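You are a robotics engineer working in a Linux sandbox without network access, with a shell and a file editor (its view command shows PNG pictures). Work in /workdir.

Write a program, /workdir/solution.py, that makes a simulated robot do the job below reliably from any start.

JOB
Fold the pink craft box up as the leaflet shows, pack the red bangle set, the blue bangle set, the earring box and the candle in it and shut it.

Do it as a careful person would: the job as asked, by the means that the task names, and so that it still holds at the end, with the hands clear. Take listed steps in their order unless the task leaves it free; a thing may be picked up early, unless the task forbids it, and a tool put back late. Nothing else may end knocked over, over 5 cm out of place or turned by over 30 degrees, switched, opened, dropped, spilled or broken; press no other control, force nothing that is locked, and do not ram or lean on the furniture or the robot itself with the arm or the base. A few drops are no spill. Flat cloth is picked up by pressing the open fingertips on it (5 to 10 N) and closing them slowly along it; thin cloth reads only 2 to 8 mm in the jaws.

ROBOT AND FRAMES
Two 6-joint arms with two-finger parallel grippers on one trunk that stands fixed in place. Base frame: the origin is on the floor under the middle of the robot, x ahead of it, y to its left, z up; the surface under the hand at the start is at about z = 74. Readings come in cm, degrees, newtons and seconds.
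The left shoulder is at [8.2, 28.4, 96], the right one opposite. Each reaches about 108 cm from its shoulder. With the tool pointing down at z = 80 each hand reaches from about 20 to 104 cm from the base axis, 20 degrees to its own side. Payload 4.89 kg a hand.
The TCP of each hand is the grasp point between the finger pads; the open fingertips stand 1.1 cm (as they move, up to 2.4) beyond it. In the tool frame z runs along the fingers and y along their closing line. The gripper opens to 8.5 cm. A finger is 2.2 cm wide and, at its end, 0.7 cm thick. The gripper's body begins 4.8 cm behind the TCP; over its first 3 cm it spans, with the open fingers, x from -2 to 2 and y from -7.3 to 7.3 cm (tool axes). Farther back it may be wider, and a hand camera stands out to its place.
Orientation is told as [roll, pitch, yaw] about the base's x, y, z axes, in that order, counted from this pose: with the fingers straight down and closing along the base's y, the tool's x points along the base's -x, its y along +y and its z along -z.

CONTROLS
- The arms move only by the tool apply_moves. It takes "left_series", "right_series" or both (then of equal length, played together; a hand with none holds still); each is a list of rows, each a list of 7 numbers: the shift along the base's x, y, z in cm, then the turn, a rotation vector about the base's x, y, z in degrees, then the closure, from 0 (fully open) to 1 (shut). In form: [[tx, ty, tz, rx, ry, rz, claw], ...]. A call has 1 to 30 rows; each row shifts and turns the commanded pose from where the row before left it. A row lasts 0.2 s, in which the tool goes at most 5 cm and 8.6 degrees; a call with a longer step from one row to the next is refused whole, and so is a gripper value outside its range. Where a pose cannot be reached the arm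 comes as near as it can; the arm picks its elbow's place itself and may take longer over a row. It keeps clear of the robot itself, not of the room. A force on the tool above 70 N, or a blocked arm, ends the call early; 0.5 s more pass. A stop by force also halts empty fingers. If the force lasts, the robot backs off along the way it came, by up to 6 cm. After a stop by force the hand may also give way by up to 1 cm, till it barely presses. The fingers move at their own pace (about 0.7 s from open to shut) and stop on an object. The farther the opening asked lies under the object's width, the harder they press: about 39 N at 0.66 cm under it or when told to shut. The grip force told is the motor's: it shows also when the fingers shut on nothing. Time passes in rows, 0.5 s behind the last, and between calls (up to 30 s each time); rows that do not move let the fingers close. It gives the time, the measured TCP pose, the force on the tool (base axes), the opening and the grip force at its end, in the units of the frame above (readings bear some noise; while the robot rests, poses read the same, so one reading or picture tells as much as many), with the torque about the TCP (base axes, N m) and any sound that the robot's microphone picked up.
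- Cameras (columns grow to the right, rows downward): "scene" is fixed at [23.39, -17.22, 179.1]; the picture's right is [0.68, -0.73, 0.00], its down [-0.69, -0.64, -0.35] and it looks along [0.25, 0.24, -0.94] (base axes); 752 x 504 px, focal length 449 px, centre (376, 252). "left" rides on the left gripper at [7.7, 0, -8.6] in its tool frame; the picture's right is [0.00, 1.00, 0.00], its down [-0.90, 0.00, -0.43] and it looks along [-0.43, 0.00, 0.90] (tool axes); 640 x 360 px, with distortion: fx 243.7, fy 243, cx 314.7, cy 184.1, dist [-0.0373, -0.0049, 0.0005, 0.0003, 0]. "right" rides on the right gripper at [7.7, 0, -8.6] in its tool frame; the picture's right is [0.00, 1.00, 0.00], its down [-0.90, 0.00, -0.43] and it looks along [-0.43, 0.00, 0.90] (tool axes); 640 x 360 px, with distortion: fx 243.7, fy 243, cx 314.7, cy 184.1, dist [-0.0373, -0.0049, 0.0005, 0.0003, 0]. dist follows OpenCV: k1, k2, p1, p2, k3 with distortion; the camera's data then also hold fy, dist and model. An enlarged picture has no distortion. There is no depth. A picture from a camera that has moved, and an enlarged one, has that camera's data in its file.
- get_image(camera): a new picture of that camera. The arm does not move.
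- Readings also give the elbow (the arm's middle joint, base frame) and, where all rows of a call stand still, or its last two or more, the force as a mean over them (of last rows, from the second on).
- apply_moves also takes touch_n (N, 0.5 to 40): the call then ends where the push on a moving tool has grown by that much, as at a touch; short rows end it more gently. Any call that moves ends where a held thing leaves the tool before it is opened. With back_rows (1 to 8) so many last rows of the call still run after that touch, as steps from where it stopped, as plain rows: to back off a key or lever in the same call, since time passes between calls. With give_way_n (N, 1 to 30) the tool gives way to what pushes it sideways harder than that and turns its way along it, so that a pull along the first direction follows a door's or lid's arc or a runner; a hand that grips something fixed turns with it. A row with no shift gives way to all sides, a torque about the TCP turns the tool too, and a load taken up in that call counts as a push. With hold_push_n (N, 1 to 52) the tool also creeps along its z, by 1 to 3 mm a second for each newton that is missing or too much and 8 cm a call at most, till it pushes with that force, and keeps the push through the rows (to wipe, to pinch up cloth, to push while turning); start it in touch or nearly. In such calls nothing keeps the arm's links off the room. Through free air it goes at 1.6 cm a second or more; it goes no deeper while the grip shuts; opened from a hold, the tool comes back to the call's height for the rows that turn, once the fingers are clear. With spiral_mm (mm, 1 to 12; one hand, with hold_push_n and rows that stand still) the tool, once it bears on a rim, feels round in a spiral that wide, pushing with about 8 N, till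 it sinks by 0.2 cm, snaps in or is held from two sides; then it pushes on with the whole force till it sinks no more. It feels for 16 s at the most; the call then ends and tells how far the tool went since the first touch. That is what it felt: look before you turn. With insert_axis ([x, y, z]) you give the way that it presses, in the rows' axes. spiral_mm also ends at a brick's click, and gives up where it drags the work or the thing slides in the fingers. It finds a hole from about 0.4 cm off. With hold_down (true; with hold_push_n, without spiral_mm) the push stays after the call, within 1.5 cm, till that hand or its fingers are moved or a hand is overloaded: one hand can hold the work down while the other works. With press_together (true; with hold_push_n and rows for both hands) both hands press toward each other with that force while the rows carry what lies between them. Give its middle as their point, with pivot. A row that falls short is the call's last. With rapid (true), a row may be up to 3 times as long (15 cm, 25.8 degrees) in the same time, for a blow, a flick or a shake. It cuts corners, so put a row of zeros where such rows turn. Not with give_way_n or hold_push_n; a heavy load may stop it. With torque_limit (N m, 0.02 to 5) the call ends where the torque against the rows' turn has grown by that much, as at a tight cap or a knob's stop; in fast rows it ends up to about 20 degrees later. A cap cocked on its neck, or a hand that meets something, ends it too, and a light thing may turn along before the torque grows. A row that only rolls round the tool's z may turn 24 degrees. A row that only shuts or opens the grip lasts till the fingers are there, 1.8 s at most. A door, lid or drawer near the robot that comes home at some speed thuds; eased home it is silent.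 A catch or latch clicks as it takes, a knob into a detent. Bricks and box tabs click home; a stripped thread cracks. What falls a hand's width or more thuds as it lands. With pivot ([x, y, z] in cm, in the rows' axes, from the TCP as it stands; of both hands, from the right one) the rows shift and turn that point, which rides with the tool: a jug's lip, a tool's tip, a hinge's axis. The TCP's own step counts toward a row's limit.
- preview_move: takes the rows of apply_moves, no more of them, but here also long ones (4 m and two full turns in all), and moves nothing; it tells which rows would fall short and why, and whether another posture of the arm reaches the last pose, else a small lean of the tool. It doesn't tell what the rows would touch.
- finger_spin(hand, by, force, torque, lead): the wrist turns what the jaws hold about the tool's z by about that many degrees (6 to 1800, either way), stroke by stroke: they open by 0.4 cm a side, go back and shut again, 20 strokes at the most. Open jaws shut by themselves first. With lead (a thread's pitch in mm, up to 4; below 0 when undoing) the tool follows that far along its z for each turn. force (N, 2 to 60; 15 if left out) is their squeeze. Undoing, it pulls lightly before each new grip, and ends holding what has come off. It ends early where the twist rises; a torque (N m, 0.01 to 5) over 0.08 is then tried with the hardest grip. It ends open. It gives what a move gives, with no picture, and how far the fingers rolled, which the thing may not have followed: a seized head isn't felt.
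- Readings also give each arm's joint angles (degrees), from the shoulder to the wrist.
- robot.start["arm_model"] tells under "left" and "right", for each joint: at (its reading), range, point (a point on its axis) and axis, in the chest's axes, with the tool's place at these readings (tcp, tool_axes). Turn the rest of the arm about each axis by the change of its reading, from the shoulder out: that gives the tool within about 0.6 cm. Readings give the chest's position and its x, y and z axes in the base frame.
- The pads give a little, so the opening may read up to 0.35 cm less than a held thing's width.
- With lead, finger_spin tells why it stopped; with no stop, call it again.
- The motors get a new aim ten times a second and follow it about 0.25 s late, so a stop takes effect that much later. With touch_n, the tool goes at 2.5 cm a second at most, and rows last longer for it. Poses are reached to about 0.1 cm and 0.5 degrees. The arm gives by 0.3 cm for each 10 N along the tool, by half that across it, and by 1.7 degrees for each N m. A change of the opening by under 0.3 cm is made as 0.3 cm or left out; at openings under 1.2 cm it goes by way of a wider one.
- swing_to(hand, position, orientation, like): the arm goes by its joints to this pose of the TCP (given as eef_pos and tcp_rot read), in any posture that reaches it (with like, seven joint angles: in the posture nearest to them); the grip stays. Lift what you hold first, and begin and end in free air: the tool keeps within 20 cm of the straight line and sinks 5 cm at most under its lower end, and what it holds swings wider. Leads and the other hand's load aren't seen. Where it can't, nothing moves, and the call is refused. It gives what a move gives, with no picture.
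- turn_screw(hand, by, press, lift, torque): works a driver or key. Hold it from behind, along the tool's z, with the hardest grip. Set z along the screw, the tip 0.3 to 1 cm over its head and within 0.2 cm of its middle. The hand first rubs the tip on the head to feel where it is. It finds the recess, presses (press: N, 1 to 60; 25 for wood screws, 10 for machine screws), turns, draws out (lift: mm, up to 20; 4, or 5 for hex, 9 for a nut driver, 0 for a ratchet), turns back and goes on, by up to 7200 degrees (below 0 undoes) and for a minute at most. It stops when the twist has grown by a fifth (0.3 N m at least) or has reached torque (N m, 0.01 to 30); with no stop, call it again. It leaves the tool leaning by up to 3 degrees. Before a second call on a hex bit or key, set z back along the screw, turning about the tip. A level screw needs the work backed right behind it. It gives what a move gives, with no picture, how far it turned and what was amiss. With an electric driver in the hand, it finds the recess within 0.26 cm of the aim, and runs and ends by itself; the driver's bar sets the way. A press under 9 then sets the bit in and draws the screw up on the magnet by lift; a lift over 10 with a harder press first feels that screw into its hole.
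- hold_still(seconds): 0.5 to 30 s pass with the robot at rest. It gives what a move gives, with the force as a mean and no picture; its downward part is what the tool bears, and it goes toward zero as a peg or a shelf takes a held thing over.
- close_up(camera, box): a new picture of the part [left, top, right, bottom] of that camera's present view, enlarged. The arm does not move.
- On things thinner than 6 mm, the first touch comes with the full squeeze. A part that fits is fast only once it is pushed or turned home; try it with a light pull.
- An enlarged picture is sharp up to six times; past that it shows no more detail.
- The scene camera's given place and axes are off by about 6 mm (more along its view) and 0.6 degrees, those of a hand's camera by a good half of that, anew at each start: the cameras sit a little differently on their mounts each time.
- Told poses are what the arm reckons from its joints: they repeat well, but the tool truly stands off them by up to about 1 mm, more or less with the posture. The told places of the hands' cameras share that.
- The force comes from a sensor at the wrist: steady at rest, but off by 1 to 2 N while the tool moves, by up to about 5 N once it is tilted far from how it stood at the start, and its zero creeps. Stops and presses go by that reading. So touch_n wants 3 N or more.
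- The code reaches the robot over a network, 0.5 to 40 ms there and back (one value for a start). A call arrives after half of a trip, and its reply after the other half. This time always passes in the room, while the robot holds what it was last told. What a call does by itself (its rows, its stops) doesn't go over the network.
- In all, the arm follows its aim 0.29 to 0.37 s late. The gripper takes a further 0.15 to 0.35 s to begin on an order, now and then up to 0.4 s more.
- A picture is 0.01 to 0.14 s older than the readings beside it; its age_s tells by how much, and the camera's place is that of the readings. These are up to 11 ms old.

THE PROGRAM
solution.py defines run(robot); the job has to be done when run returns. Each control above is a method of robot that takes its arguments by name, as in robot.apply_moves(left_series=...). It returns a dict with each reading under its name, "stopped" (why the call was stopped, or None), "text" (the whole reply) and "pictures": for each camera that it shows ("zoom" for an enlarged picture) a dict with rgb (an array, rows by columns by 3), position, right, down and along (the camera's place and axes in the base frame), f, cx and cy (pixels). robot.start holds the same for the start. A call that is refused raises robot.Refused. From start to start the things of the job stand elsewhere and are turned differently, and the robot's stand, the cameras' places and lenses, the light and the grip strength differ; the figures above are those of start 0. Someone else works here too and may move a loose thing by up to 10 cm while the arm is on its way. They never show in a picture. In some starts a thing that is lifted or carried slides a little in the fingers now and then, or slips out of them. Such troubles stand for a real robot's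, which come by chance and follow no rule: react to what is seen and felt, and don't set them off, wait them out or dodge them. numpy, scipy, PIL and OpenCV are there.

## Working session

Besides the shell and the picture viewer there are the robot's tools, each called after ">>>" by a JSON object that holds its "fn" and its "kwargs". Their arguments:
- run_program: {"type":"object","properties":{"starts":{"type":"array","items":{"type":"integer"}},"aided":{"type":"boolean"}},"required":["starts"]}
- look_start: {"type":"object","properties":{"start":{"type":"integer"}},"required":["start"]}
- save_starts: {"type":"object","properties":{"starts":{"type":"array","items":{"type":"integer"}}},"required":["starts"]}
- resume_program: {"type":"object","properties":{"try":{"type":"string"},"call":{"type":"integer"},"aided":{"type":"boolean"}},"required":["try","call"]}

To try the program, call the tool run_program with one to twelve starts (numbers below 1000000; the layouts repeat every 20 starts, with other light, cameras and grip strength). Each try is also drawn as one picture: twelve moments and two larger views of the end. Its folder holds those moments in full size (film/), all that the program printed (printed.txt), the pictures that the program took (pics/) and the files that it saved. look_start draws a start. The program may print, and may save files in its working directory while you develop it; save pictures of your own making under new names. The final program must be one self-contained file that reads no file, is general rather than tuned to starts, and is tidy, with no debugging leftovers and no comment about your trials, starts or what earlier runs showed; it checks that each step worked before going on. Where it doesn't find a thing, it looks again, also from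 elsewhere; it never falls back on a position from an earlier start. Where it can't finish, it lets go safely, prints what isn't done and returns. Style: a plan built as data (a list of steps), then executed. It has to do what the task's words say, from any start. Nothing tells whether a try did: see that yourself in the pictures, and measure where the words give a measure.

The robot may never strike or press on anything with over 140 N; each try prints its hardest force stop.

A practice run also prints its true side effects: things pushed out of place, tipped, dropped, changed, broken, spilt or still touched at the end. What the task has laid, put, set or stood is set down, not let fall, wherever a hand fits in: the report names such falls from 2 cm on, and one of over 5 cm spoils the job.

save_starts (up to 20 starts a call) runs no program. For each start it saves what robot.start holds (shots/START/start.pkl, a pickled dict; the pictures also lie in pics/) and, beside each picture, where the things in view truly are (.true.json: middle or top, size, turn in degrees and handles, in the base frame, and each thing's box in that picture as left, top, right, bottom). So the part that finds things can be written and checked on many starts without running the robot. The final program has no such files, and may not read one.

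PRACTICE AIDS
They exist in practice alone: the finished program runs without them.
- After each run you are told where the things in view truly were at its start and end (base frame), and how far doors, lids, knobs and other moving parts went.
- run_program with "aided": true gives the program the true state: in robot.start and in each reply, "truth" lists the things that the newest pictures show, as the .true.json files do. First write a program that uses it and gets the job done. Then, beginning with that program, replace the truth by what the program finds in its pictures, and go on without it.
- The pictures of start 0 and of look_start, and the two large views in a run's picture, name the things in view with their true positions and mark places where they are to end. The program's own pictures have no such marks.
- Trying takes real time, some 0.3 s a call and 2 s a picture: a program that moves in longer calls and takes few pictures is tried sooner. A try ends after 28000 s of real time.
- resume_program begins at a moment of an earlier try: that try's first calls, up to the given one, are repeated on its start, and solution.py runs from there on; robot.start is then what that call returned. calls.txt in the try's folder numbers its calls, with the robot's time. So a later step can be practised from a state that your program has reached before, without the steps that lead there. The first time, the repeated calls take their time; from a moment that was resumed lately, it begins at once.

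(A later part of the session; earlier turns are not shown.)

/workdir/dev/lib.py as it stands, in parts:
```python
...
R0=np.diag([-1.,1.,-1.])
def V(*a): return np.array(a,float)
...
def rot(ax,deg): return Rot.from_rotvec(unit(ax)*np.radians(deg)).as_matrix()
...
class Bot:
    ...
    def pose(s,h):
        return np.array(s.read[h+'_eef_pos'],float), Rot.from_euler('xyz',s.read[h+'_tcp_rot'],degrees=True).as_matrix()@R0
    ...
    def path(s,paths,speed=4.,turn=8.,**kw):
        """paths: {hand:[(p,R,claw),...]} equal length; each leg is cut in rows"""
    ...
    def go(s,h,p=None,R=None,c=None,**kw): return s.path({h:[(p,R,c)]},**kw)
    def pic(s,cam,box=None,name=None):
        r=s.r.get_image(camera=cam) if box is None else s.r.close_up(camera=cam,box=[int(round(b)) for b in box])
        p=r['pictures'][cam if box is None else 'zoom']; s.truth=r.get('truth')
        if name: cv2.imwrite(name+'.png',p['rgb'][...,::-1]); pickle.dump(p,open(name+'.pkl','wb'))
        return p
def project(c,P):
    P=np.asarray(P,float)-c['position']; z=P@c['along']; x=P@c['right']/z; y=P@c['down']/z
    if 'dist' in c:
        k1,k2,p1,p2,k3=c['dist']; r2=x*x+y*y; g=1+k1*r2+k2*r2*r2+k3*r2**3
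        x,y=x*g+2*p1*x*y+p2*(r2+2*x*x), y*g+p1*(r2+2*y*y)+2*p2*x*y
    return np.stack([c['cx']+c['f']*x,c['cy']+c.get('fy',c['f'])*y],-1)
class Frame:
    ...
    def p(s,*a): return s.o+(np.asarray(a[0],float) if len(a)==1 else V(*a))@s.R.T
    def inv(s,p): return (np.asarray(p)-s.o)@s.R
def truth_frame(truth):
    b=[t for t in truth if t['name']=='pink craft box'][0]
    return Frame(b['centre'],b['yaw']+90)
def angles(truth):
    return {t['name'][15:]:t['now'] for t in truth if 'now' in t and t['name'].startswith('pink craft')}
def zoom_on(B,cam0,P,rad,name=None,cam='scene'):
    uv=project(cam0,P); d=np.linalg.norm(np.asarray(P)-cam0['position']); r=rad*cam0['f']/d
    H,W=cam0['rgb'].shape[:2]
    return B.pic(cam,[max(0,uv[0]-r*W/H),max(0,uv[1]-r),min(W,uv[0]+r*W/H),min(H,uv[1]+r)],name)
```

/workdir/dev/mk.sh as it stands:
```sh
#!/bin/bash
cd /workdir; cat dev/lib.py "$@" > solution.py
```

```bash
cd /workdir; d=runs/004_start15; grep -v -E "left_|chest|elbow|joint|finger_f|width" $d/printed.txt | cut -c1-250; cat $d/calls.txt | cut -c1-200; cat > dev/mont.py <<'E'
import sys,cv2,numpy as np
out=sys.argv[1]; n=int(sys.argv[2]); w=int(sys.argv[3]); fs=sys.argv[4:]
ims=[]
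for f in fs:
    im=cv2.imread(f); s=w/im.shape[1]; im=cv2.resize(im,(w,int(im.shape[0]*s)),interpolation=cv2.INTER_AREA if s<1 else cv2.INTER_CUBIC)
    cv2.putText(im,f.split('/')[-1][:-4],(4,16),0,.55,(0,0,0),3);cv2.putText(im,f.split('/')[-1][:-4],(4,16),0,.55,(0,255,255),1); ims.append(im)
rows=[]
for i in range(0,len(ims),n):
    r=ims[i:i+n]; h=max(x.shape[0] for x in r)
    r=[np.pad(x,((0,h-x.shape[0]),(0,0),(0,0))) for x in r]+[np.zeros((h,w,3),np.uint8)]*(n-len(r))
    rows.append(np.hstack(r))
cv2.imwrite(out,np.vstack(rows))
E
python3 dev/mont.py pics/m.png 2 700 $d/top0.png $d/top1.png $d/top2.png $d/topz0.png $d/g0.png $d/g1.png
```

```text
dict_keys(['position', 'right', 'down', 'along', 'f', 'cx', 'cy', 'fy', 'dist', 'model', 'age_s', 'rgb'])
clock: 2.4
right_eef_pos: [47.02, 5.15, 86.88]
right_tcp_rot: [-0.2, 25.3, 2.0]
right_force: [-0.2, 0.8, -1.1]
right_ft_torque: [-0.13, 0.06, 0.02]
{'front wall': -0.0, 'wall top': -0.0, 'right side': 0.0, 'left side': 0.0, 'inner wall': 0.0, 'back wall': -0.0, 'right front ear': -0.0, 'left front ear': -0.0, 'right back ear': 0.0, 'left back ear': 0.0}
{'front wall': -0.0, 'wall top': -0.0, 'right side': 0.0, 'left side': 0.0, 'inner wall': 0.0, 'back wall': -0.0, 'right front ear': -0.0, 'left front ear': -0.0, 'right back ear': 0.0, 'left back ear': 0.0}
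clock: 3.7
right_eef_pos: [59.05, 5.55, 86.87]
right_tcp_rot: [0.0, 25.4, 2.0]
right_force: [-0.5, 0.9, -1.0]
right_ft_torque: [-0.18, 0.0, 0.02]
{'back wall': -0.0, 'lid': 0.0, 'left back ear': 0.0, 'right back ear': 0.0, 'left lid wing': 0.0, 'right lid wing': 0.0, 'left side': 0.0, 'right side': 0.0, 'lid flap': 0.0, 'front wall': -0.0}
{'back wall': -0.0, 'lid': 0.0, 'left back ear': 0.0, 'right back ear': 0.0, 'left lid wing': 0.0, 'right lid wing': 0.0, 'left side': 0.0, 'right side': 0.0, 'lid flap': 0.0, 'front wall': -0.0}
clock: 5.1
right_eef_pos: [69.03, 5.89, 86.94]
right_tcp_rot: [0.1, 25.3, 2.0]
right_force: [0.1, 1.0, -1.1]
right_ft_torque: [-0.15, 0.09, 0.02]
{'lid': 0.0, 'lid flap': 0.0, 'left lid wing': 0.0, 'right lid wing': 0.0, 'back wall': -0.0, 'left back ear': 0.0, 'right back ear': 0.0, 'left side': 0.0, 'right side': 0.0}
{'lid': 0.0, 'lid flap': 0.0, 'left lid wing': 0.0, 'right lid wing': 0.0, 'back wall': -0.0, 'left back ear': 0.0, 'right back ear': 0.0, 'left side': 0.0, 'right side': 0.0}
{'back wall': -0.0, 'front wall': -0.0, 'left side': 0.0, 'right side': 0.0, 'wall top': -0.0, 'left back ear': 0.0, 'right back ear': 0.0, 'left front ear': -0.0, 'right front ear': -0.0, 'inner wall': 0.0}
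{'back wall': -0.0, 'front wall': -0.0, 'left side': 0.0, 'right side': 0.0, 'wall top': -0.0, 'left back ear': 0.0, 'right back ear': 0.0, 'left front ear': -0.0, 'right front ear': -0.0, 'inner wall': 0.0}
STOP stopped in row 8 (right hand): the force on the tool changed by as much as was asked; the commanded pose now lies on the row's line, as far along as the tool got
clock: 16.7
right_eef_pos: [49.8, 5.24, 76.66]
right_tcp_rot: [0.0, -0.2, 2.1]
right_force: [-0.6, 0.1, 1.0]
right_ft_torque: [0.0, -0.09, 0.0]
stopped in row 8 (right hand): the force on the tool changed by as much as was asked; the commanded pose now lies on the row's line, as far along as the tool got
clock: 17.5
right_eef_pos: [49.81, 5.24, 76.65]
right_tcp_rot: [0.0, -0.2, 2.1]
right_force: [-1.0, -0.9, 5.0]
right_ft_torque: [0.01, 0.03, 0.0]
clock: 18.4
right_eef_pos: [49.81, 5.24, 76.64]
right_tcp_rot: [0.0, -0.2, 2.1]
right_force: [-2.7, -1.8, 10.0]
right_ft_torque: [-0.03, -0.01, 0.01]
clock: 19.2
right_eef_pos: [49.81, 5.24, 76.64]
right_tcp_rot: [0.0, -0.2, 2.1]
right_force: [-2.0, -1.8, 9.8]
right_mean force: [-2.42, -1.71, 9.66]
right_ft_torque: [-0.03, 0.07, 0.02]
clock: 20.1
right_eef_pos: [49.81, 5.24, 76.64]
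right_tcp_rot: [0.0, -0.2, 2.1]
right_force: [-2.1, -1.6, 9.3]
right_mean force: [-2.41, -1.67, 9.65]
right_ft_torque: [-0.05, 0.06, 0.0]
[49.8   5.24 79.26] clock: 21.0
right_eef_pos: [49.77, 5.24, 79.28]
right_tcp_rot: [0.0, -0.2, 2.1]
right_force: [-0.4, -0.3, -0.3]
right_ft_torque: [0.01, -0.02, -0.03]
{'back wall': 0.0, 'front wall': 0.0, 'left side': 0.0, 'right side': 0.0, 'wall top': -0.0, 'left back ear': 0.0, 'right back ear': 0.0, 'left front ear': 0.0, 'right front ear': 0.0, 'inner wall': -0.0}
1 2.4 s apply_moves
2 2.4 s get_image
3 2.4 s close_up
4 3.7 s apply_moves
5 3.8 s get_image
6 3.8 s close_up
7 5.1 s apply_moves
8 5.1 s get_image
9 5.2 s close_up
10 6.9 s apply_moves
11 7.8 s apply_moves
12 7.8 s close_up
13 10.9 s apply_moves
14 10.9 s close_up
15 14.5 s apply_moves
16 16.7 s apply_moves
17 17.5 s apply_moves
18 18.4 s apply_moves
19 19.2 s apply_moves
20 20.1 s apply_moves
21 21.0 s apply_moves
22 22.6 s apply_moves
23 22.6 s close_up
```

View /workdir/pics/m.png

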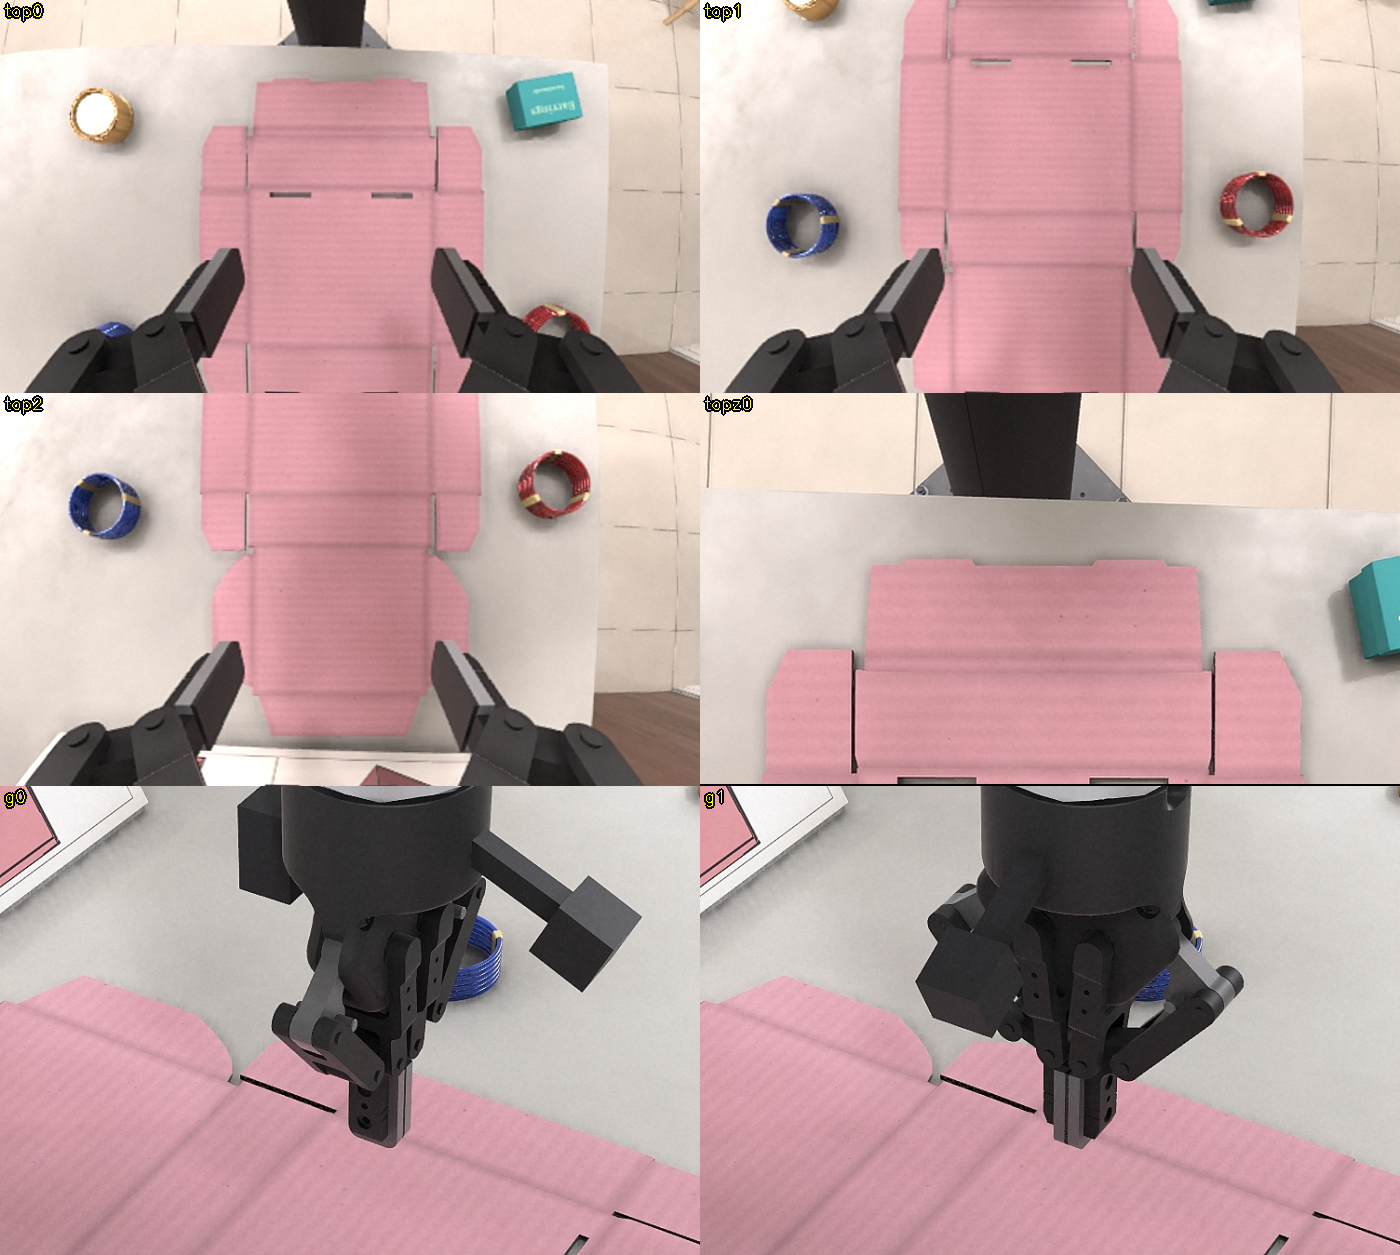

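```bash
cd /workdir; cat > dev/rect.py <<'E'
exec(open('dev/lib.py').read())
d='runs/004_start15/'
F=Frame([49.8,5.3],2.0)
s=30
us=np.arange(-19,31,1/s); vs=np.arange(-15,15,1/s)
U,Vv=np.meshgrid(us,vs); P=F.p(np.stack([U,Vv,0*U+.3],-1))
out=np.zeros(U.shape+(3,),np.uint8)
for n,(a,b) in (('top0',(-19,-4)),('top1',(-4,8)),('top2',(8,31))):
    c=pickle.load(open(d+n+'.pkl','rb')); uv=project(c,P).astype(np.float32)
    im=cv2.remap(c['rgb'][...,::-1].copy(),uv[...,0],uv[...,1],cv2.INTER_CUBIC)
    m=(U>=a)&(U<b); out[m]=im[m]
for u in range(-19,31):
    x=int((u+19)*s); cv2.line(out,(x,0),(x,8 if u%5 else 20),(0,0,0),1)
    if u%5==0: cv2.putText(out,str(u),(x+2,30),0,.5,(0,0,0),1)
cv2.imwrite('pics/rect.png',out)
E
python3 dev/rect.py
```

```text
(no output)
```

View /workdir/pics/rect.png

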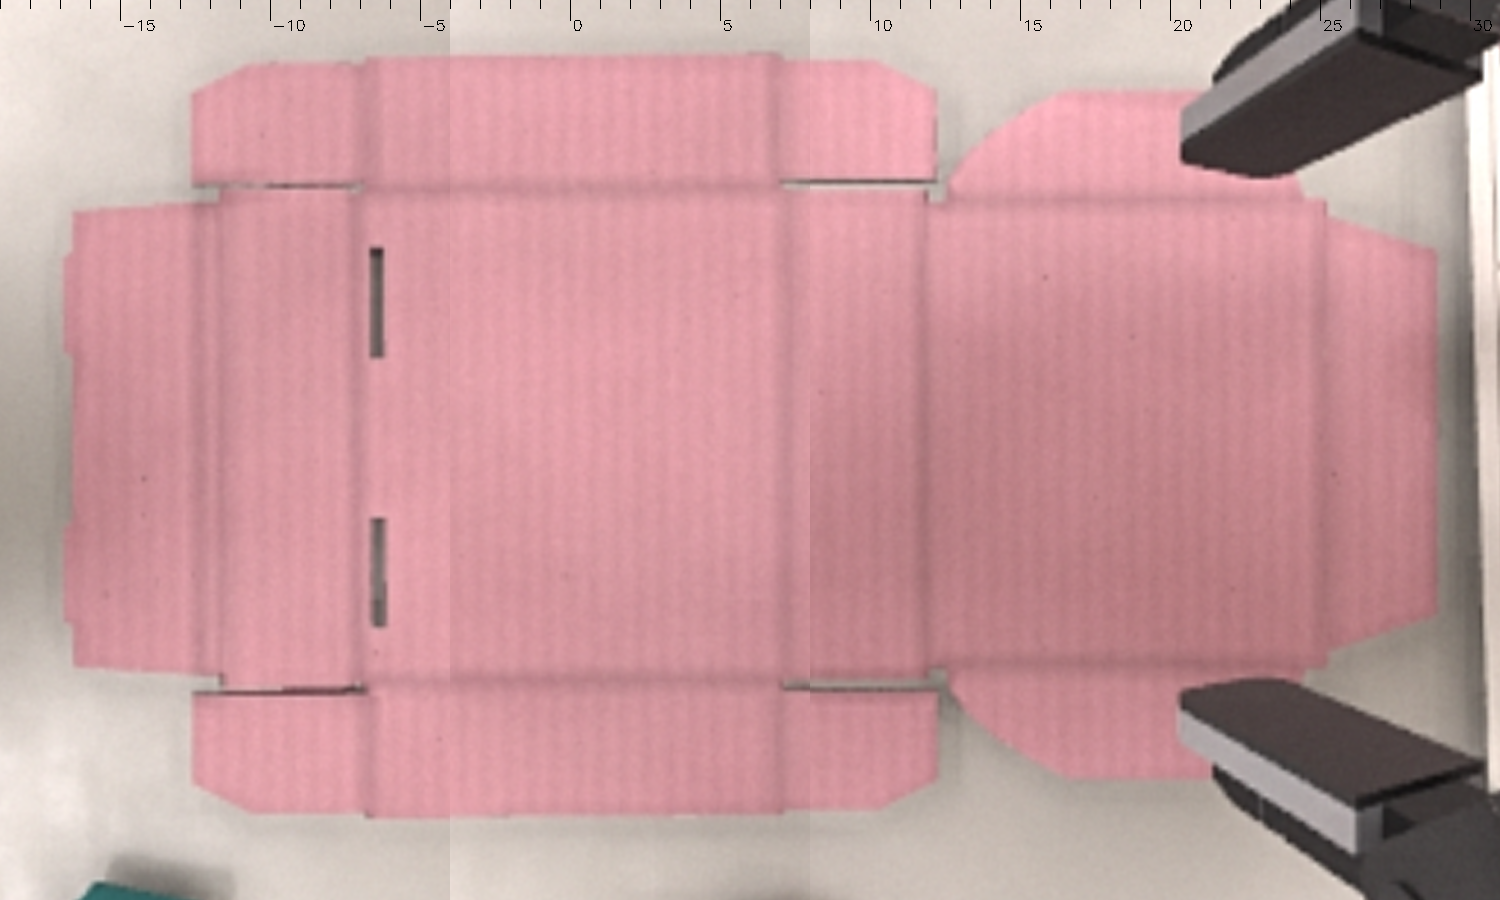

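```bash
cd /workdir; cat >> dev/lib.py <<'E'
PIV={'right side':(0,-8.15),'left side':(0,8.15),'front wall':(-7.17,0),'back wall':(7.17,0)}
def tiplen(c):
    w=8.5*(1-c); dy=w/2-.57
    return np.sqrt(5.75**2-dy*dy)-4.4+1.04
def show(B,*hs):
    for h in hs:
        print('   ',h,'t',B.read['clock'],'pos',np.array(B.read[h+'_eef_pos']),'cmd',B.cmd[h][0],'F',B.read[h+'_force'],B.last.get(h+'_mean force',''),'w',B.read[h+'_gripper_width'],'q',B.read[h+'_joint angles'])
    t=[l for l in B.last['text'].split('\n') if not l.startswith(('left','right','chest','clock','stopped'))]
    if t: print('   >>',t)
def state(B,F,name=None,at=(0,0,2),rad=14):
    zoom_on(B,B.sc,F.p(*at),rad,name)
    b=[t for t in B.truth if t['name']=='pink craft box']
    print(name,{k:v for k,v in angles(B.truth).items() if abs(v)>0},[(F.inv(t['centre']),t['yaw']+90,t['tilt']) for t in b])
E
cat > dev/e2.py <<'E'
def run(robot):
    B=Bot(robot); F=truth_frame(robot.start['truth']); B.sc=robot.start['pictures']['scene']
    RL=F.R@rot(X,-25)@R0; RR=F.R@R0
    tl=tiplen(1)
    pl=F.p(0,3,.3+.35)-RL[:,2]*tl
    B.path({'left':[(pl+V(0,0,3),RL,1)],'right':[(F.p(0,-14.5,tl+3),RR,1)]}); show(B,'left','right')
    B.go('left',pl+V(0,0,-.5),speed=.3,touch_n=4); show(B,'left')
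    B.go('left',B.cmd['left'][0]+V(0,0,-.6)); show(B,'left')
    B.go('right',F.p(0,-14.5,tl+.5))
    B.go('right',F.p(0,-14.5,tl-.5),speed=.15,touch_n=3); show(B,'right')
    z=F.inv(B.pose('right')[0])[2]+.06
    B.go('right',F.p(0,-14.5,z)); show(B,'right')
    B.go('right',F.p(0,-12.8,z),speed=.1,touch_n=3); show(B,'right')
    B.go('right'); show(B,'right','left')
    v=F.inv(B.pose('right')[0])[1]; print('v',v)
    state(B,F,'s0')
    v+=.08
    r=4.55
    for a in (10,20,30):
        B.go('right',F.p(0,v+r*(1-np.cos(np.radians(a))),z+r*np.sin(np.radians(a))),speed=.4); show(B,'right')
        state(B,F,f's{a}')
    B.go('right',F.p(0,-8.15-.15-.75,tl+2.5),speed=.5); show(B,'right');state(B,F,'s90')
    B.go('right',F.p(0,-14,tl+3),speed=1); state(B,F,'s90r')
    robot.hold_still(seconds=10); state(B,F,'s90r10')
    B.go('right',F.p(0,-13,tl+2.5),speed=1)
    B.go('right',F.p(0,-6.5,tl+2.5),speed=.5); show(B,'right');state(B,F,'s130')
    B.go('right',F.p(0,-14,tl+3),speed=1); state(B,F,'s130r')
    robot.hold_still(seconds=10); state(B,F,'s130r10')
    B.go('right',F.p(0,-13,tl+2.5),speed=1)
    B.go('right',F.p(0,-6.5,tl+2.5),speed=.5)
    B.go('right',F.p(0,-5.5,tl+1.2),speed=.5); show(B,'right');state(B,F,'s160')
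    B.go('right',F.p(0,-9,tl+4),speed=1);B.go('right',F.p(0,-14,tl+4),speed=1); state(B,F,'s160r')
    robot.hold_still(seconds=30); state(B,F,'s160r30')
E
dev/mk.sh dev/e2.py
```

```text
(no output)
```

>>> {"fn": "run_program", "kwargs": {"starts": [15], "aided": true}}

```text
start 15: the program ran to its end; ended at 90 s after 37 calls; force stops 0; side effects: craft box is still touched; picture: runs/005_start15/film.png
truly, at the start (base frame, cm): pink craft box middle [49.8, 5.3, 74.1], turned -88.0 degrees; bangle set middle [55.4, 24.5, 74.9], turned 65.0 degrees; pink craft box inside top [50.0, 5.3, 74.3], turned -88.0 degrees; bangle set middle [58.6, -15.5, 74.9], turned 103.0 degrees; earring box middle [34.5, 22.5, 74.9], turned -76.0 degrees; candle middle [37.0, -16.7, 74.9], turned 38.0 degrees; pink craft box right back ear middle [59.5, -4.8, 74.1], turned to 0.0 degrees (shut 90.0, open 0.0); pink craft box right side middle [50.2, -5.1, 74.1], turned to 0.0 degrees (shut 90.0, open 0.0); pink craft box right lid wing middle [68.7, -3.5, 74.1], turned to 0.0 degrees (shut 90.0, open 0.0); pink craft box left back ear middle [58.9, 16.0, 74.1], turned to 0.0 degrees (shut 90.0, open 0.0); pink craft box right front ear middle [40.5, -5.4, 74.1], turned to -0.0 degrees (shut 90.0, open 0.0); pearl coil middle [60.6, -38.4, 74.5], turned 170.0 degrees; pearl coil middle [54.0, -38.4, 74.5], turned 40.0 degrees; pink craft box left lid wing middle [68.1, 15.3, 74.1], turned to 0.0 degrees (shut 90.0, open 0.0); pink craft box back wall middle [59.3, 5.6, 74.1], turned to -0.0 degrees (shut 90.0, open 0.0); pink craft box left side middle [49.5, 15.7, 74.1], turned to 0.0 degrees (shut 90.0, open 0.0)
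truly, at the end (base frame, cm): pink craft box middle [49.8, 5.6, 74.1], turned -88.0 degrees; bangle set middle [55.4, 24.5, 74.9], turned 65.0 degrees; pink craft box inside top [50.0, 5.6, 74.3], turned -88.0 degrees; bangle set middle [58.6, -15.5, 74.9], turned 103.0 degrees; earring box middle [34.5, 22.5, 74.9], turned -76.0 degrees; candle middle [37.0, -16.7, 74.9], turned 38.0 degrees; pink craft box left side middle [49.5, 16.0, 74.2], turned to 0.0 degrees (shut 90.0, open 0.0); pink craft box right side middle [50.1, -4.8, 74.1], turned to 0.0 degrees (shut 90.0, open 0.0); pink craft box front wall middle [40.4, 5.3, 74.1], turned to -0.0 degrees (shut 90.0, open 0.0); pink craft box back wall middle [59.3, 5.8, 74.1], turned to 0.0 degrees (shut 90.0, open 0.0); pink craft box left back ear middle [58.9, 16.2, 74.2], turned to 0.0 degrees (shut 90.0, open 0.0); pink craft box left front ear middle [39.9, 15.7, 74.2], turned to -0.0 degrees (shut 90.0, open 0.0); pink craft box right back ear middle [59.5, -4.5, 74.2], turned to 0.0 degrees (shut 90.0, open 0.0); pink craft box right front ear middle [40.5, -5.1, 74.2], turned to 0.0 degrees (shut 90.0, open 0.0); pink craft box wall top middle [37.8, 5.2, 74.1], turned to -0.0 degrees (shut 90.0, open 0.0); pink craft box inner wall middle [35.3, 5.1, 74.1], turned to 0.0 degrees (shut 90.0, open 0.0)
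truly, parts that move: pink craft box right back ear turns from 90 (shut) to 0 (open) degrees: 0 at the start, 0 to 0 on the way, 0 at the end; pink craft box right side turns from 90 (shut) to 0 (open) degrees: 0 at the start, 0 to 0 on the way, 0 at the end; pink craft box right lid wing turns from 90 (shut) to 0 (open) degrees: 0 at the start, 0 to 0 on the way, 0 at the end; pink craft box left back ear turns from 90 (shut) to 0 (open) degrees: 0 at the start, 0 to 0 on the way, 0 at the end; pink craft box right front ear turns from 90 (shut) to 0 (open) degrees: -0 at the start, -0 to -0 on the way, 0 at the end; pink craft box left lid wing turns from 90 (shut) to 0 (open) degrees: 0 at the start, 0 to 0 on the way, 0 at the end; pink craft box back wall turns from 90 (shut) to 0 (open) degrees: -0 at the start, -0 to -0 on the way, 0 at the end; pink craft box left side turns from 90 (shut) to 0 (open) degrees: 0 at the start, 0 to 0 on the way, 0 at the end
d in row 6 (right hand): the force on the tool changed by as much as was asked; the commanded pose now lies on the row's line, as far along as the tool got
    right t 9.2 pos [50.21 -9.25 76.38] cmd [50.21 -9.25 76.38] F [-0.2, -0.3, -0.1]  w 0.0 q [22.5, 29.8, 0.0, 115.6, 145.4, 90.1, 20.7]
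    right t 10.0 pos [50.38 -9.12 76.39] cmd [50.31 -9.19 76.44] F [-0.9, -0.1, 0.1]  w 0.0 q [22.5, 30.0, 0.0, 115.2, 145.2, 90.1, 20.7]
STOP stopped in row 17 (right hand): the force on the tool changed by as much as was asked; the commanded pose now lies on the row's line, as far along as the tool got
    right t 14.1 pos [50.39 -7.63 76.51] cmd [50.39 -7.63 76.51] F [-0.6, 1.8, 2.5]  w 0.0 q [23.9, 30.6, 0.0, 113.8, 144.4, 90.0, 22.1]
    right t 14.9 pos [50.36 -7.75 76.42] cmd [50.39 -7.63 76.51] F [-0.2, 0.1, -0.2] [-0.38, 0.93, 1.1] w 0.0 q [23.9, 30.7, 0.0, 113.8, 144.5, 90.1, 22.1]
    left t 14.9 pos [49.61  9.34 76.6 ] cmd [49.61  9.27 75.99] F [-1.1, 0.4, 0.7] [-1.2, 0.32, 0.9] w 0.0 q [11.3, 29.1, 0.0, 126.5, 161.8, 65.5, 14.5]
v -13.061594010752602
s0 {} [(array([0.01, 0.3 , 0.2 ]), 2.0, 0)]
    right t 16.1 pos [50.23 -7.7  77.17] cmd [50.25 -7.6  77.23] F [-0.3, 0.1, -0.7]  w 0.0 q [24.0, 29.7, 0.0, 113.9, 143.6, 90.1, 22.1]
s10 {} [(array([0.01, 0.3 , 0.2 ]), 2.0, 0)]
    right t 17.2 pos [50.25 -7.51 77.87] cmd [50.24 -7.4  78.  ] F [0.0, -0.7, -0.7]  w 0.0 q [24.2, 29.0, 0.0, 113.5, 142.5, 90.1, 22.3]
s20 {} [(array([0.01, 0.3 , 0.2 ]), 2.0, 0)]
    right t 18.3 pos [50.21 -7.19 78.6 ] cmd [50.23 -7.06 78.71] F [-0.6, -0.6, -0.7]  w 0.0 q [24.5, 28.3, 0.0, 113.1, 141.4, 90.1, 22.7]
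s30 {} [(array([0.01, 0.3 , 0.2 ]), 2.0, 0)]
    right t 20.5 pos [50.1  -3.91 78.72] cmd [50.12 -3.74 78.86] F [-0.6, -0.6, -0.1]  w 0.0 q [27.6, 30.1, 0.0, 109.5, 139.5, 90.1, 25.7]
s90 {} [(array([0.01, 0.3 , 0.2 ]), 2.0, 0)]
s90r {} [(array([0.01, 0.3 , 0.2 ]), 2.0, 0)]
s90r10 {} [(array([0.01, 0.3 , 0.1 ]), 2.0, 0)]
    right t 37.2 pos [49.98 -1.34 78.7 ] cmd [50.03 -1.2  78.86] F [-0.3, -0.5, -0.1]  w 0.0 q [29.9, 31.7, 0.0, 106.6, 138.2, 90.1, 28.1]
s130 {} [(array([0.01, 0.3 , 0.1 ]), 2.0, 0)]
s130r {} [(array([0.01, 0.3 , 0.1 ]), 2.0, 0)]
s130r10 {} [(array([0.01, 0.3 , 0.1 ]), 2.0, 0)]
    right t 56.1 pos [49.79 -0.38 77.43] cmd [49.99 -0.2  77.56] F [-0.1, 0.0, 0.0]  w 0.0 q [30.8, 33.5, 0.0, 106.0, 139.5, 90.1, 28.9]
s160 {} [(array([0.01, 0.3 , 0.1 ]), 2.0, 0)]
s160r {} [(array([0.01, 0.3 , 0.1 ]), 2.0, 0)]
s160r30 {} [(array([0.01, 0.3 , 0.1 ]), 2.0, 0)]
```

```bash
cd /workdir; d=runs/005_start15; head -12 $d/printed.txt | cut -c1-250; python3 dev/mont.py pics/m.png 2 700 $d/s0.png $d/s90.png
```

```text
    left t 2.6 pos [49.62  9.28 79.79] cmd [49.66  9.3  79.79] F [-0.5, 0.4, 0.7]  w 0.0 q [11.6, 24.4, 0.0, 125.8, 156.2, 66.0, 14.8]
    right t 2.6 pos [50.29 -9.21 79.38] cmd [50.31 -9.19 79.36] F [-0.2, -0.2, 0.4]  w 0.0 q [22.5, 26.3, 0.0, 114.8, 141.1, 90.1, 20.7]
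STOP stopped in row 12 (left hand): the force on the tool changed by as much as was asked; the commanded pose now lies on the row's line, as far along as the tool got
    left t 5.7 pos [49.61  9.27 76.59] cmd [49.61  9.27 76.59] F [-0.7, 1.1, 2.0]  w 0.0 q [11.6, 29.1, 0.0, 126.2, 161.4, 65.9, 14.8]
    left t 6.6 pos [49.61  9.3  76.49] cmd [49.61  9.27 75.99] F [-3.8, 1.3, 13.5]  w 0.0 q [11.4, 29.4, 0.0, 126.4, 161.9, 65.6, 14.6]
STOP stopped in row 6 (right hand): the force on the tool changed by as much as was asked; the commanded pose now lies on the row's line, as far along as the tool got
    right t 9.2 pos [50.21 -9.25 76.38] cmd [50.21 -9.25 76.38] F [-0.2, -0.3, -0.1]  w 0.0 q [22.5, 29.8, 0.0, 115.6, 145.4, 90.1, 20.7]
    right t 10.0 pos [50.38 -9.12 76.39] cmd [50.31 -9.19 76.44] F [-0.9, -0.1, 0.1]  w 0.0 q [22.5, 30.0, 0.0, 115.2, 145.2, 90.1, 20.7]
STOP stopped in row 17 (right hand): the force on the tool changed by as much as was asked; the commanded pose now lies on the row's line, as far along as the tool got
    right t 14.1 pos [50.39 -7.63 76.51] cmd [50.39 -7.63 76.51] F [-0.6, 1.8, 2.5]  w 0.0 q [23.9, 30.6, 0.0, 113.8, 144.4, 90.0, 22.1]
    right t 14.9 pos [50.36 -7.75 76.42] cmd [50.39 -7.63 76.51] F [-0.2, 0.1, -0.2] [-0.38, 0.93, 1.1] w 0.0 q [23.9, 30.7, 0.0, 113.8, 144.5, 90.1, 22.1]
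    left t 14.9 pos [49.61  9.34 76.6 ] cmd [49.61  9.27 75.99] F [-1.1, 0.4, 0.7] [-1.2, 0.32, 0.9] w 0.0 q [11.3, 29.1, 0.0, 126.5, 161.8, 65.5, 14.5]
```

View /workdir/pics/m.png

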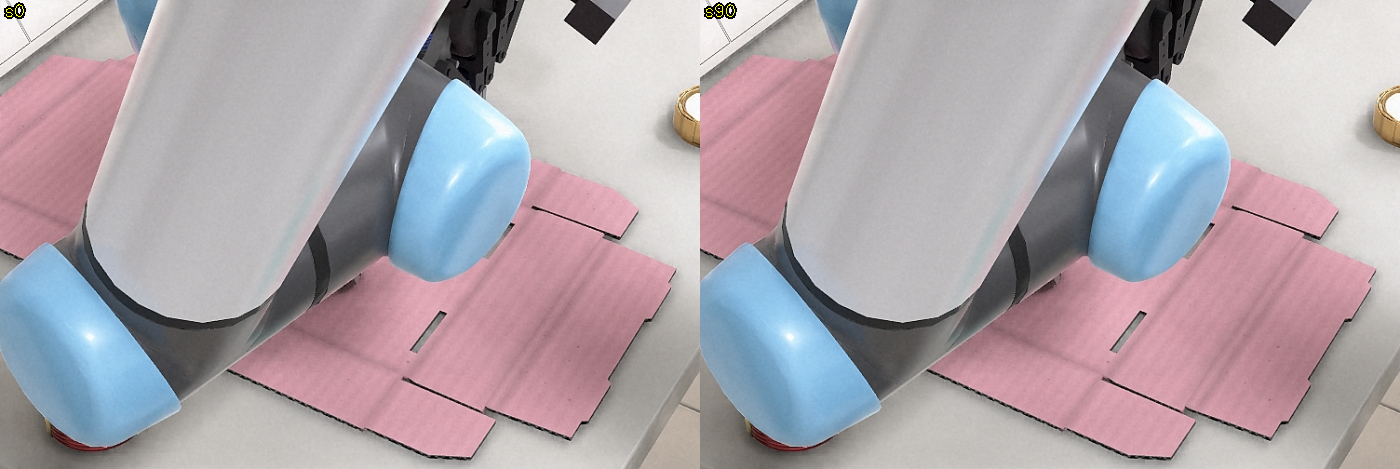

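```bash
cd /workdir; python3 - <<'E'
s=open('dev/e2.py').read()
s=s.replace("B.go('left',B.cmd['left'][0]+V(0,0,-.6)); show(B,'left')","B.path({'left':[(None,None,None)]*8},hold_push_n=20,hold_down=True); show(B,'left')")
s=s.replace("B.go('right',F.p(0,-12.8,z),speed=.1,touch_n=3)","B.go('right',F.p(0,-12.8,z),speed=.1,touch_n=5)")
open('dev/e2.py','w').write(s)
E
dev/mk.sh dev/e2.py
```

```text
(no output)
```

>>> {"fn": "run_program", "kwargs": {"starts": [5], "aided": true}}

```text
start 5: the program ran to its end; ended at 89 s after 37 calls; force stops 0; side effects: craft box is still touched; picture: runs/006_start5/film.png
truly, at the start (base frame, cm): pink craft box middle [49.8, -9.0, 74.1], turned -87.0 degrees; bangle set middle [35.6, 11.1, 74.9], turned -89.0 degrees; pink craft box inside top [50.0, -9.0, 74.3], turned -87.0 degrees; bangle set middle [57.1, -31.7, 74.9], turned 58.0 degrees; earring box middle [67.0, 12.1, 74.9], turned -125.0 degrees; candle middle [45.9, -32.7, 74.9], turned 6.0 degrees; pearl coil middle [60.6, -48.4, 74.5], turned 170.0 degrees; pink craft box left back ear middle [58.5, 1.9, 74.1], turned to 0.0 degrees (shut 90.0, open 0.0); pink craft box left lid wing middle [67.8, 1.4, 74.1], turned to 0.0 degrees (shut 90.0, open 0.0); pearl coil middle [54.0, -48.4, 74.5], turned 40.0 degrees; pink craft box left side middle [49.2, 1.4, 74.1], turned to 0.0 degrees (shut 90.0, open 0.0); pearl coil middle [60.6, -55.0, 74.5], turned -80.0 degrees; pearl coil middle [54.0, -55.0, 74.5], turned -150.0 degrees; pearl coil middle [47.4, -48.4, 74.5], turned 110.0 degrees; pink craft box right back ear middle [59.8, -18.8, 74.1], turned to 0.0 degrees (shut 90.0, open 0.0); pink craft box back wall middle [59.2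, -8.5, 74.1], turned to -0.0 degrees (shut 90.0, open 0.0)
truly, at the end (base frame, cm): pink craft box middle [50.0, -9.4, 74.1], turned -87.0 degrees; bangle set middle [35.6, 11.1, 74.9], turned -89.0 degrees; pink craft box inside top [50.2, -9.4, 74.3], turned -87.0 degrees; bangle set middle [57.1, -31.7, 74.9], turned 58.0 degrees; earring box middle [67.0, 12.1, 74.9], turned -125.0 degrees; candle middle [45.9, -32.7, 74.9], turned 6.0 degrees; pink craft box right side middle [50.6, -19.8, 74.1], turned to 0.0 degrees (shut 90.0, open 0.0); pink craft box left side middle [49.4, 1.0, 74.2], turned to 0.1 degrees (shut 90.0, open 0.0); pink craft box back wall middle [59.4, -8.9, 74.1], turned to 0.1 degrees (shut 90.0, open 0.0); pink craft box front wall middle [40.6, -10.0, 74.1], turned to 0.0 degrees (shut 90.0, open 0.0); pink craft box right front ear middle [40.9, -20.4, 74.2], turned to 0.0 degrees (shut 90.0, open 0.0); pink craft box left back ear middle [58.7, 1.5, 74.2], turned to 0.1 degrees (shut 90.0, open 0.0); pink craft box right back ear middle [60.0, -19.3, 74.2], turned to 0.1 degrees (shut 90.0, open 0.0); pink craft box left front ear middle [39.7, 0.4, 74.2], turned to -0.0 degrees (shut 90.0, open 0.0); pink craft box wall top middle [38.0, -10.2, 74.2], turned to -0.0 degrees (shut 90.0, open 0.0); pink craft box inner wall middle [35.4, -10.3, 74.2], turned to -0.0 degrees (shut 90.0, open 0.0)
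truly, parts that move: pink craft box left back ear turns from 90 (shut) to 0 (open) degrees: 0 at the start, 0 to 0.1 on the way, 0.1 at the end; pink craft box left lid wing turns from 90 (shut) to 0 (open) degrees: 0 at the start, 0 to 0 on the way, 0 at the end; pink craft box left side turns from 90 (shut) to 0 (open) degrees: 0 at the start, 0 to 0.1 on the way, 0.1 at the end; pink craft box right back ear turns from 90 (shut) to 0 (open) degrees: 0 at the start, 0 to 0.1 on the way, 0.1 at the end; pink craft box back wall turns from 90 (shut) to 0 (open) degrees: -0 at the start, -0 to 0.1 on the way, 0.1 at the end; pink craft box right side turns from 90 (shut) to 0 (open) degrees: 0 at the start, 0 to 0.1 on the way, 0 at the end; pink craft box right front ear turns from 90 (shut) to 0 (open) degrees: -0 at the start, -0 to -0 on the way, 0 at the end; pink craft box front wall turns from 90 (shut) to 0 (open) degrees: -0 at the start, -0 to -0 on the way, 0 at the end
 back ear': 0.1, 'back wall': 0.1, 'left back ear': 0.1} [(array([ 0.18, -0.31,  0.1 ]), 3.0, 0)]
    right t 16.0 pos [ 50.52 -22.25  77.06] cmd [ 50.49 -22.24  77.28] F [-0.2, -0.5, -0.5]  w 0.0 q [7.9, 23.4, 0.0, 125.9, 149.3, 90.0, 4.8]
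s10 {'left side': 0.1, 'right back ear': 0.1, 'back wall': 0.1, 'left back ear': 0.1} [(array([ 0.18, -0.31,  0.1 ]), 3.0, 0)]
    right t 17.1 pos [ 50.5  -22.03  77.81] cmd [ 50.48 -22.03  78.05] F [-0.4, -0.6, 0.0]  w 0.0 q [8.2, 22.4, 0.0, 125.7, 148.0, 90.0, 5.1]
s20 {'left side': 0.1, 'back wall': 0.1, 'right back ear': 0.1, 'left back ear': 0.1} [(array([ 0.18, -0.31,  0.1 ]), 3.0, 0)]
    right t 18.1 pos [ 50.51 -21.69  78.57] cmd [ 50.47 -21.7   78.77] F [-0.2, -0.6, -0.4]  w 0.0 q [8.6, 21.5, 0.0, 125.2, 146.7, 90.0, 5.5]
s30 {'left side': 0.1, 'back wall': 0.1, 'right back ear': 0.1, 'left back ear': 0.1} [(array([ 0.18, -0.31,  0.1 ]), 3.0, 0)]
    right t 20.4 pos [ 50.33 -18.    78.64] cmd [ 50.27 -18.04  78.86] F [-0.3, -0.6, 0.1]  w 0.0 q [13.0, 22.8, 0.0, 122.8, 145.5, 90.0, 9.8]
s90 {'left side': 0.1, 'back wall': 0.1, 'right back ear': 0.1, 'left back ear': 0.1} [(array([ 0.18, -0.41,  0.1 ]), 3.0, 0)]
s90r {'left side': 0.1, 'back wall': 0.1, 'right back ear': 0.1, 'left back ear': 0.1} [(array([ 0.18, -0.41,  0.1 ]), 3.0, 0)]
s90r10 {'left side': 0.1, 'back wall': 0.1, 'right back ear': 0.1, 'left back ear': 0.1} [(array([ 0.18, -0.41,  0.1 ]), 3.0, 0)]
    right t 37.0 pos [ 50.11 -15.49  78.67] cmd [ 50.14 -15.49  78.86] F [-0.3, -0.2, -0.3]  w 0.0 q [15.9, 23.8, 0.0, 121.0, 144.7, 90.0, 12.8]
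s130 {'left side': 0.1, 'back wall': 0.1, 'right back ear': 0.1, 'left back ear': 0.1} [(array([ 0.18, -0.41,  0.1 ]), 3.0, 0)]
s130r {'left side': 0.1, 'back wall': 0.1, 'right back ear': 0.1, 'left back ear': 0.1} [(array([ 0.18, -0.41,  0.1 ]), 3.0, 0)]
s130r10 {'left side': 0.1, 'back wall': 0.1, 'right back ear': 0.1, 'left back ear': 0.1} [(array([ 0.18, -0.41,  0.1 ]), 3.0, 0)]
    right t 55.5 pos [ 50.08 -14.53  77.38] cmd [ 50.09 -14.49  77.56] F [-0.7, -0.2, 0.3]  w 0.0 q [17.0, 25.9, 0.0, 120.5, 146.4, 90.0, 13.8]
s160 {'left side': 0.1, 'back wall': 0.1, 'right back ear': 0.1, 'left back ear': 0.1} [(array([ 0.18, -0.41,  0.1 ]), 3.0, 0)]
s160r {'left side': 0.1, 'back wall': 0.1, 'left back ear': 0.1, 'right back ear': 0.1} [(array([ 0.18, -0.41,  0.1 ]), 3.0, 0)]
s160r30 {'left side': 0.1, 'back wall': 0.1, 'left back ear': 0.1, 'right back ear': 0.1} [(array([ 0.18, -0.41,  0.1 ]), 3.0, 0)]
```

```bash
cd /workdir; d=runs/006_start5; head -16 $d/printed.txt | cut -c1-250; python3 dev/mont.py pics/m.png 2 700 $d/s0.png $d/s90.png
```

```text
    left t 2.5 pos [49.52 -5.08 79.8 ] cmd [49.59 -5.01 79.79] F [-0.1, 0.2, 0.1]  w 0.0 q [27.1, 32.7, 0.0, 112.6, 158.5, 69.0, 32.6]
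    right t 2.5 pos [ 50.51 -23.46  79.36] cmd [ 50.56 -23.48  79.36] F [-0.3, -0.9, -0.2]  w 0.0 q [6.5, 19.7, 0.0, 126.1, 145.8, 90.1, 3.4]
STOP stopped in row 12 (left hand): the force on the tool changed by as much as was asked; the commanded pose now lies on the row's line, as far along as the tool got
    left t 5.6 pos [49.58 -5.06 76.71] cmd [49.58 -5.06 76.71] F [0.5, 0.5, 1.3]  w 0.0 q [27.0, 36.6, 0.0, 112.8, 162.6, 68.9, 32.5]
    left t 7.8 pos [49.73 -5.4  76.56] cmd [49.58 -5.06 76.71] F [-2.4, 6.3, 18.4] [-2.04, 5.32, 15.34] w 0.0 q [27.2, 37.1, 0.0, 112.2, 162.7, 68.6, 32.7]
STOP stopped in row 5 (right hand): the force on the tool changed by as much as was asked; the commanded pose now lies on the row's line, as far along as the tool got
    right t 10.2 pos [ 50.45 -23.47  76.43] cmd [ 50.45 -23.47  76.43] F [0.7, -0.5, 0.1]  w 0.0 q [6.4, 23.9, 0.0, 127.0, 150.8, 90.0, 3.3]
    right t 11.0 pos [ 50.63 -23.45  76.47] cmd [ 50.56 -23.48  76.49] F [0.4, -1.1, 0.2]  w 0.0 q [6.5, 24.0, 0.0, 126.7, 150.6, 90.0, 3.3]
STOP stopped in row 13 (right hand): the force on the tool changed by as much as was asked; the commanded pose now lies on the row's line, as far along as the tool got
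    right t 14.1 pos [ 50.48 -22.38  76.67] cmd [ 50.48 -22.38  76.67] F [0.2, -0.7, 2.5]  w 0.0 q [7.8, 24.0, 0.0, 126.2, 150.1, 90.0, 4.7]
    right t 14.9 pos [ 50.48 -22.39  76.66] cmd [ 50.48 -22.38  76.67] F [-0.4, 0.9, 4.2] [-0.2, 0.62, 3.73] w 0.0 q [7.7, 24.0, 0.0, 126.2, 150.2, 89.8, 4.6]
    left t 14.9 pos [49.73 -5.42 76.56] cmd [49.58 -5.06 76.71] F [-2.1, 5.4, 18.2] [-2.12, 5.27, 18.37] w 0.0 q [27.1, 37.2, 0.0, 112.2, 162.8, 68.6, 32.7]
v -13.407237920608946
s0 {'left side': 0.1, 'right back ear': 0.1, 'back wall': 0.1, 'left back ear': 0.1} [(array([ 0.18, -0.31,  0.1 ]), 3.0, 0)]
    right t 16.0 pos [ 50.52 -22.25  77.06] cmd [ 50.49 -22.24  77.28] F [-0.2, -0.5, -0.5]  w 0.0 q [7.9, 23.4, 0.0, 125.9, 149.3, 90.0, 4.8]
s10 {'left side': 0.1, 'right back ear': 0.1, 'back wall': 0.1, 'left back ear': 0.1} [(array([ 0.18, -0.31,  0.1 ]), 3.0, 0)]
```

View /workdir/pics/m.png

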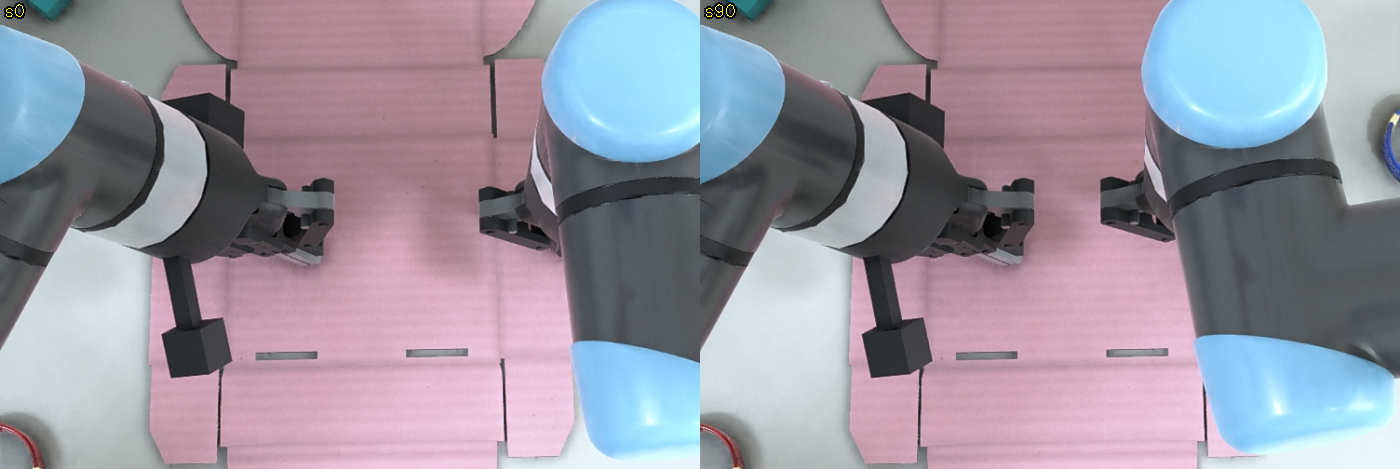

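```bash
cd /workdir; cat >> dev/lib.py <<'E'
def pad(c,side,x=0,back=0):
    """tool-frame point at the inner end edge of the finger on the tool's +y (side=1) or -y side"""
    return V(x,side*4.26*(1-c),tiplen(c)-back)
def hold(B,F,h,u,v,R,n=15):
    tl=tiplen(1)
    p=F.p(u,v,.3+.35)-R[:,2]*tl
    B.go(h,p+V(0,0,1.2),R,1)
    B.go(h,p+V(0,0,-1),speed=.3,touch_n=4)
    B.path({h:[(None,None,None)]*5},hold_push_n=n,hold_down=True,insert_axis=[0,0,-1]); show(B,h)
E
cat > dev/e3.py <<'E'
def run(robot):
    B=Bot(robot); F=truth_frame(robot.start['truth']); B.sc=robot.start['pictures']['scene']
    RL=F.R@rot(X,-20)@R0; RR=F.R@rot(X,6)@R0
    c=.3
    T=lambda v,z,R=RR: F.p(0,v,z)-R@pad(c,-1)
    B.path({'left':[(F.p(0,6,8),RL,1)],'right':[(T(-13.7,3),RR,c)]}); show(B,'left','right')
    try: hold(B,F,'left',0,5,RL,20)
    except robot.Refused as e:
        print(e); B.path({'left':[(None,None,None)]*5},hold_push_n=20,hold_down=True)
    B.go('right',T(-13.7,.6))
    B.go('right',T(-13.7,-.5),speed=.15,touch_n=3); show(B,'right')
    tip=lambda: F.inv(B.pose('right')[0]+B.pose('right')[1]@pad(c,-1))
    z=tip()[2]; print(tip())
    B.go('right',T(-13.7,z)); show(B,'right')
    B.go('right',T(-12.,z),speed=.1,touch_n=4); show(B,'right')
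    B.go('right'); show(B,'right','left')
    v=tip()[1]; print(tip())
    B.pic('right',[120,150,520,360],'h0')
    v+=.08
    r=4.55
    for a in (10,20,30):
        B.go('right',T(v+r*(1-np.cos(np.radians(a))),z+r*np.sin(np.radians(a))),speed=.4); show(B,'right'); print(tip())
        B.pic('right',None,f'h{a}'); print(angles(B.truth))
    B.go('right',T(-8.15-.15,2.5),speed=.5); show(B,'right');state(B,F,'s90')
    B.pic('right',None,f'h90')
    B.go('right',T(-12,2.5),speed=1); state(B,F,'s90r')
    robot.hold_still(seconds=10); state(B,F,'s90r10')
E
dev/mk.sh dev/e3.py
```

```text
(no output)
```

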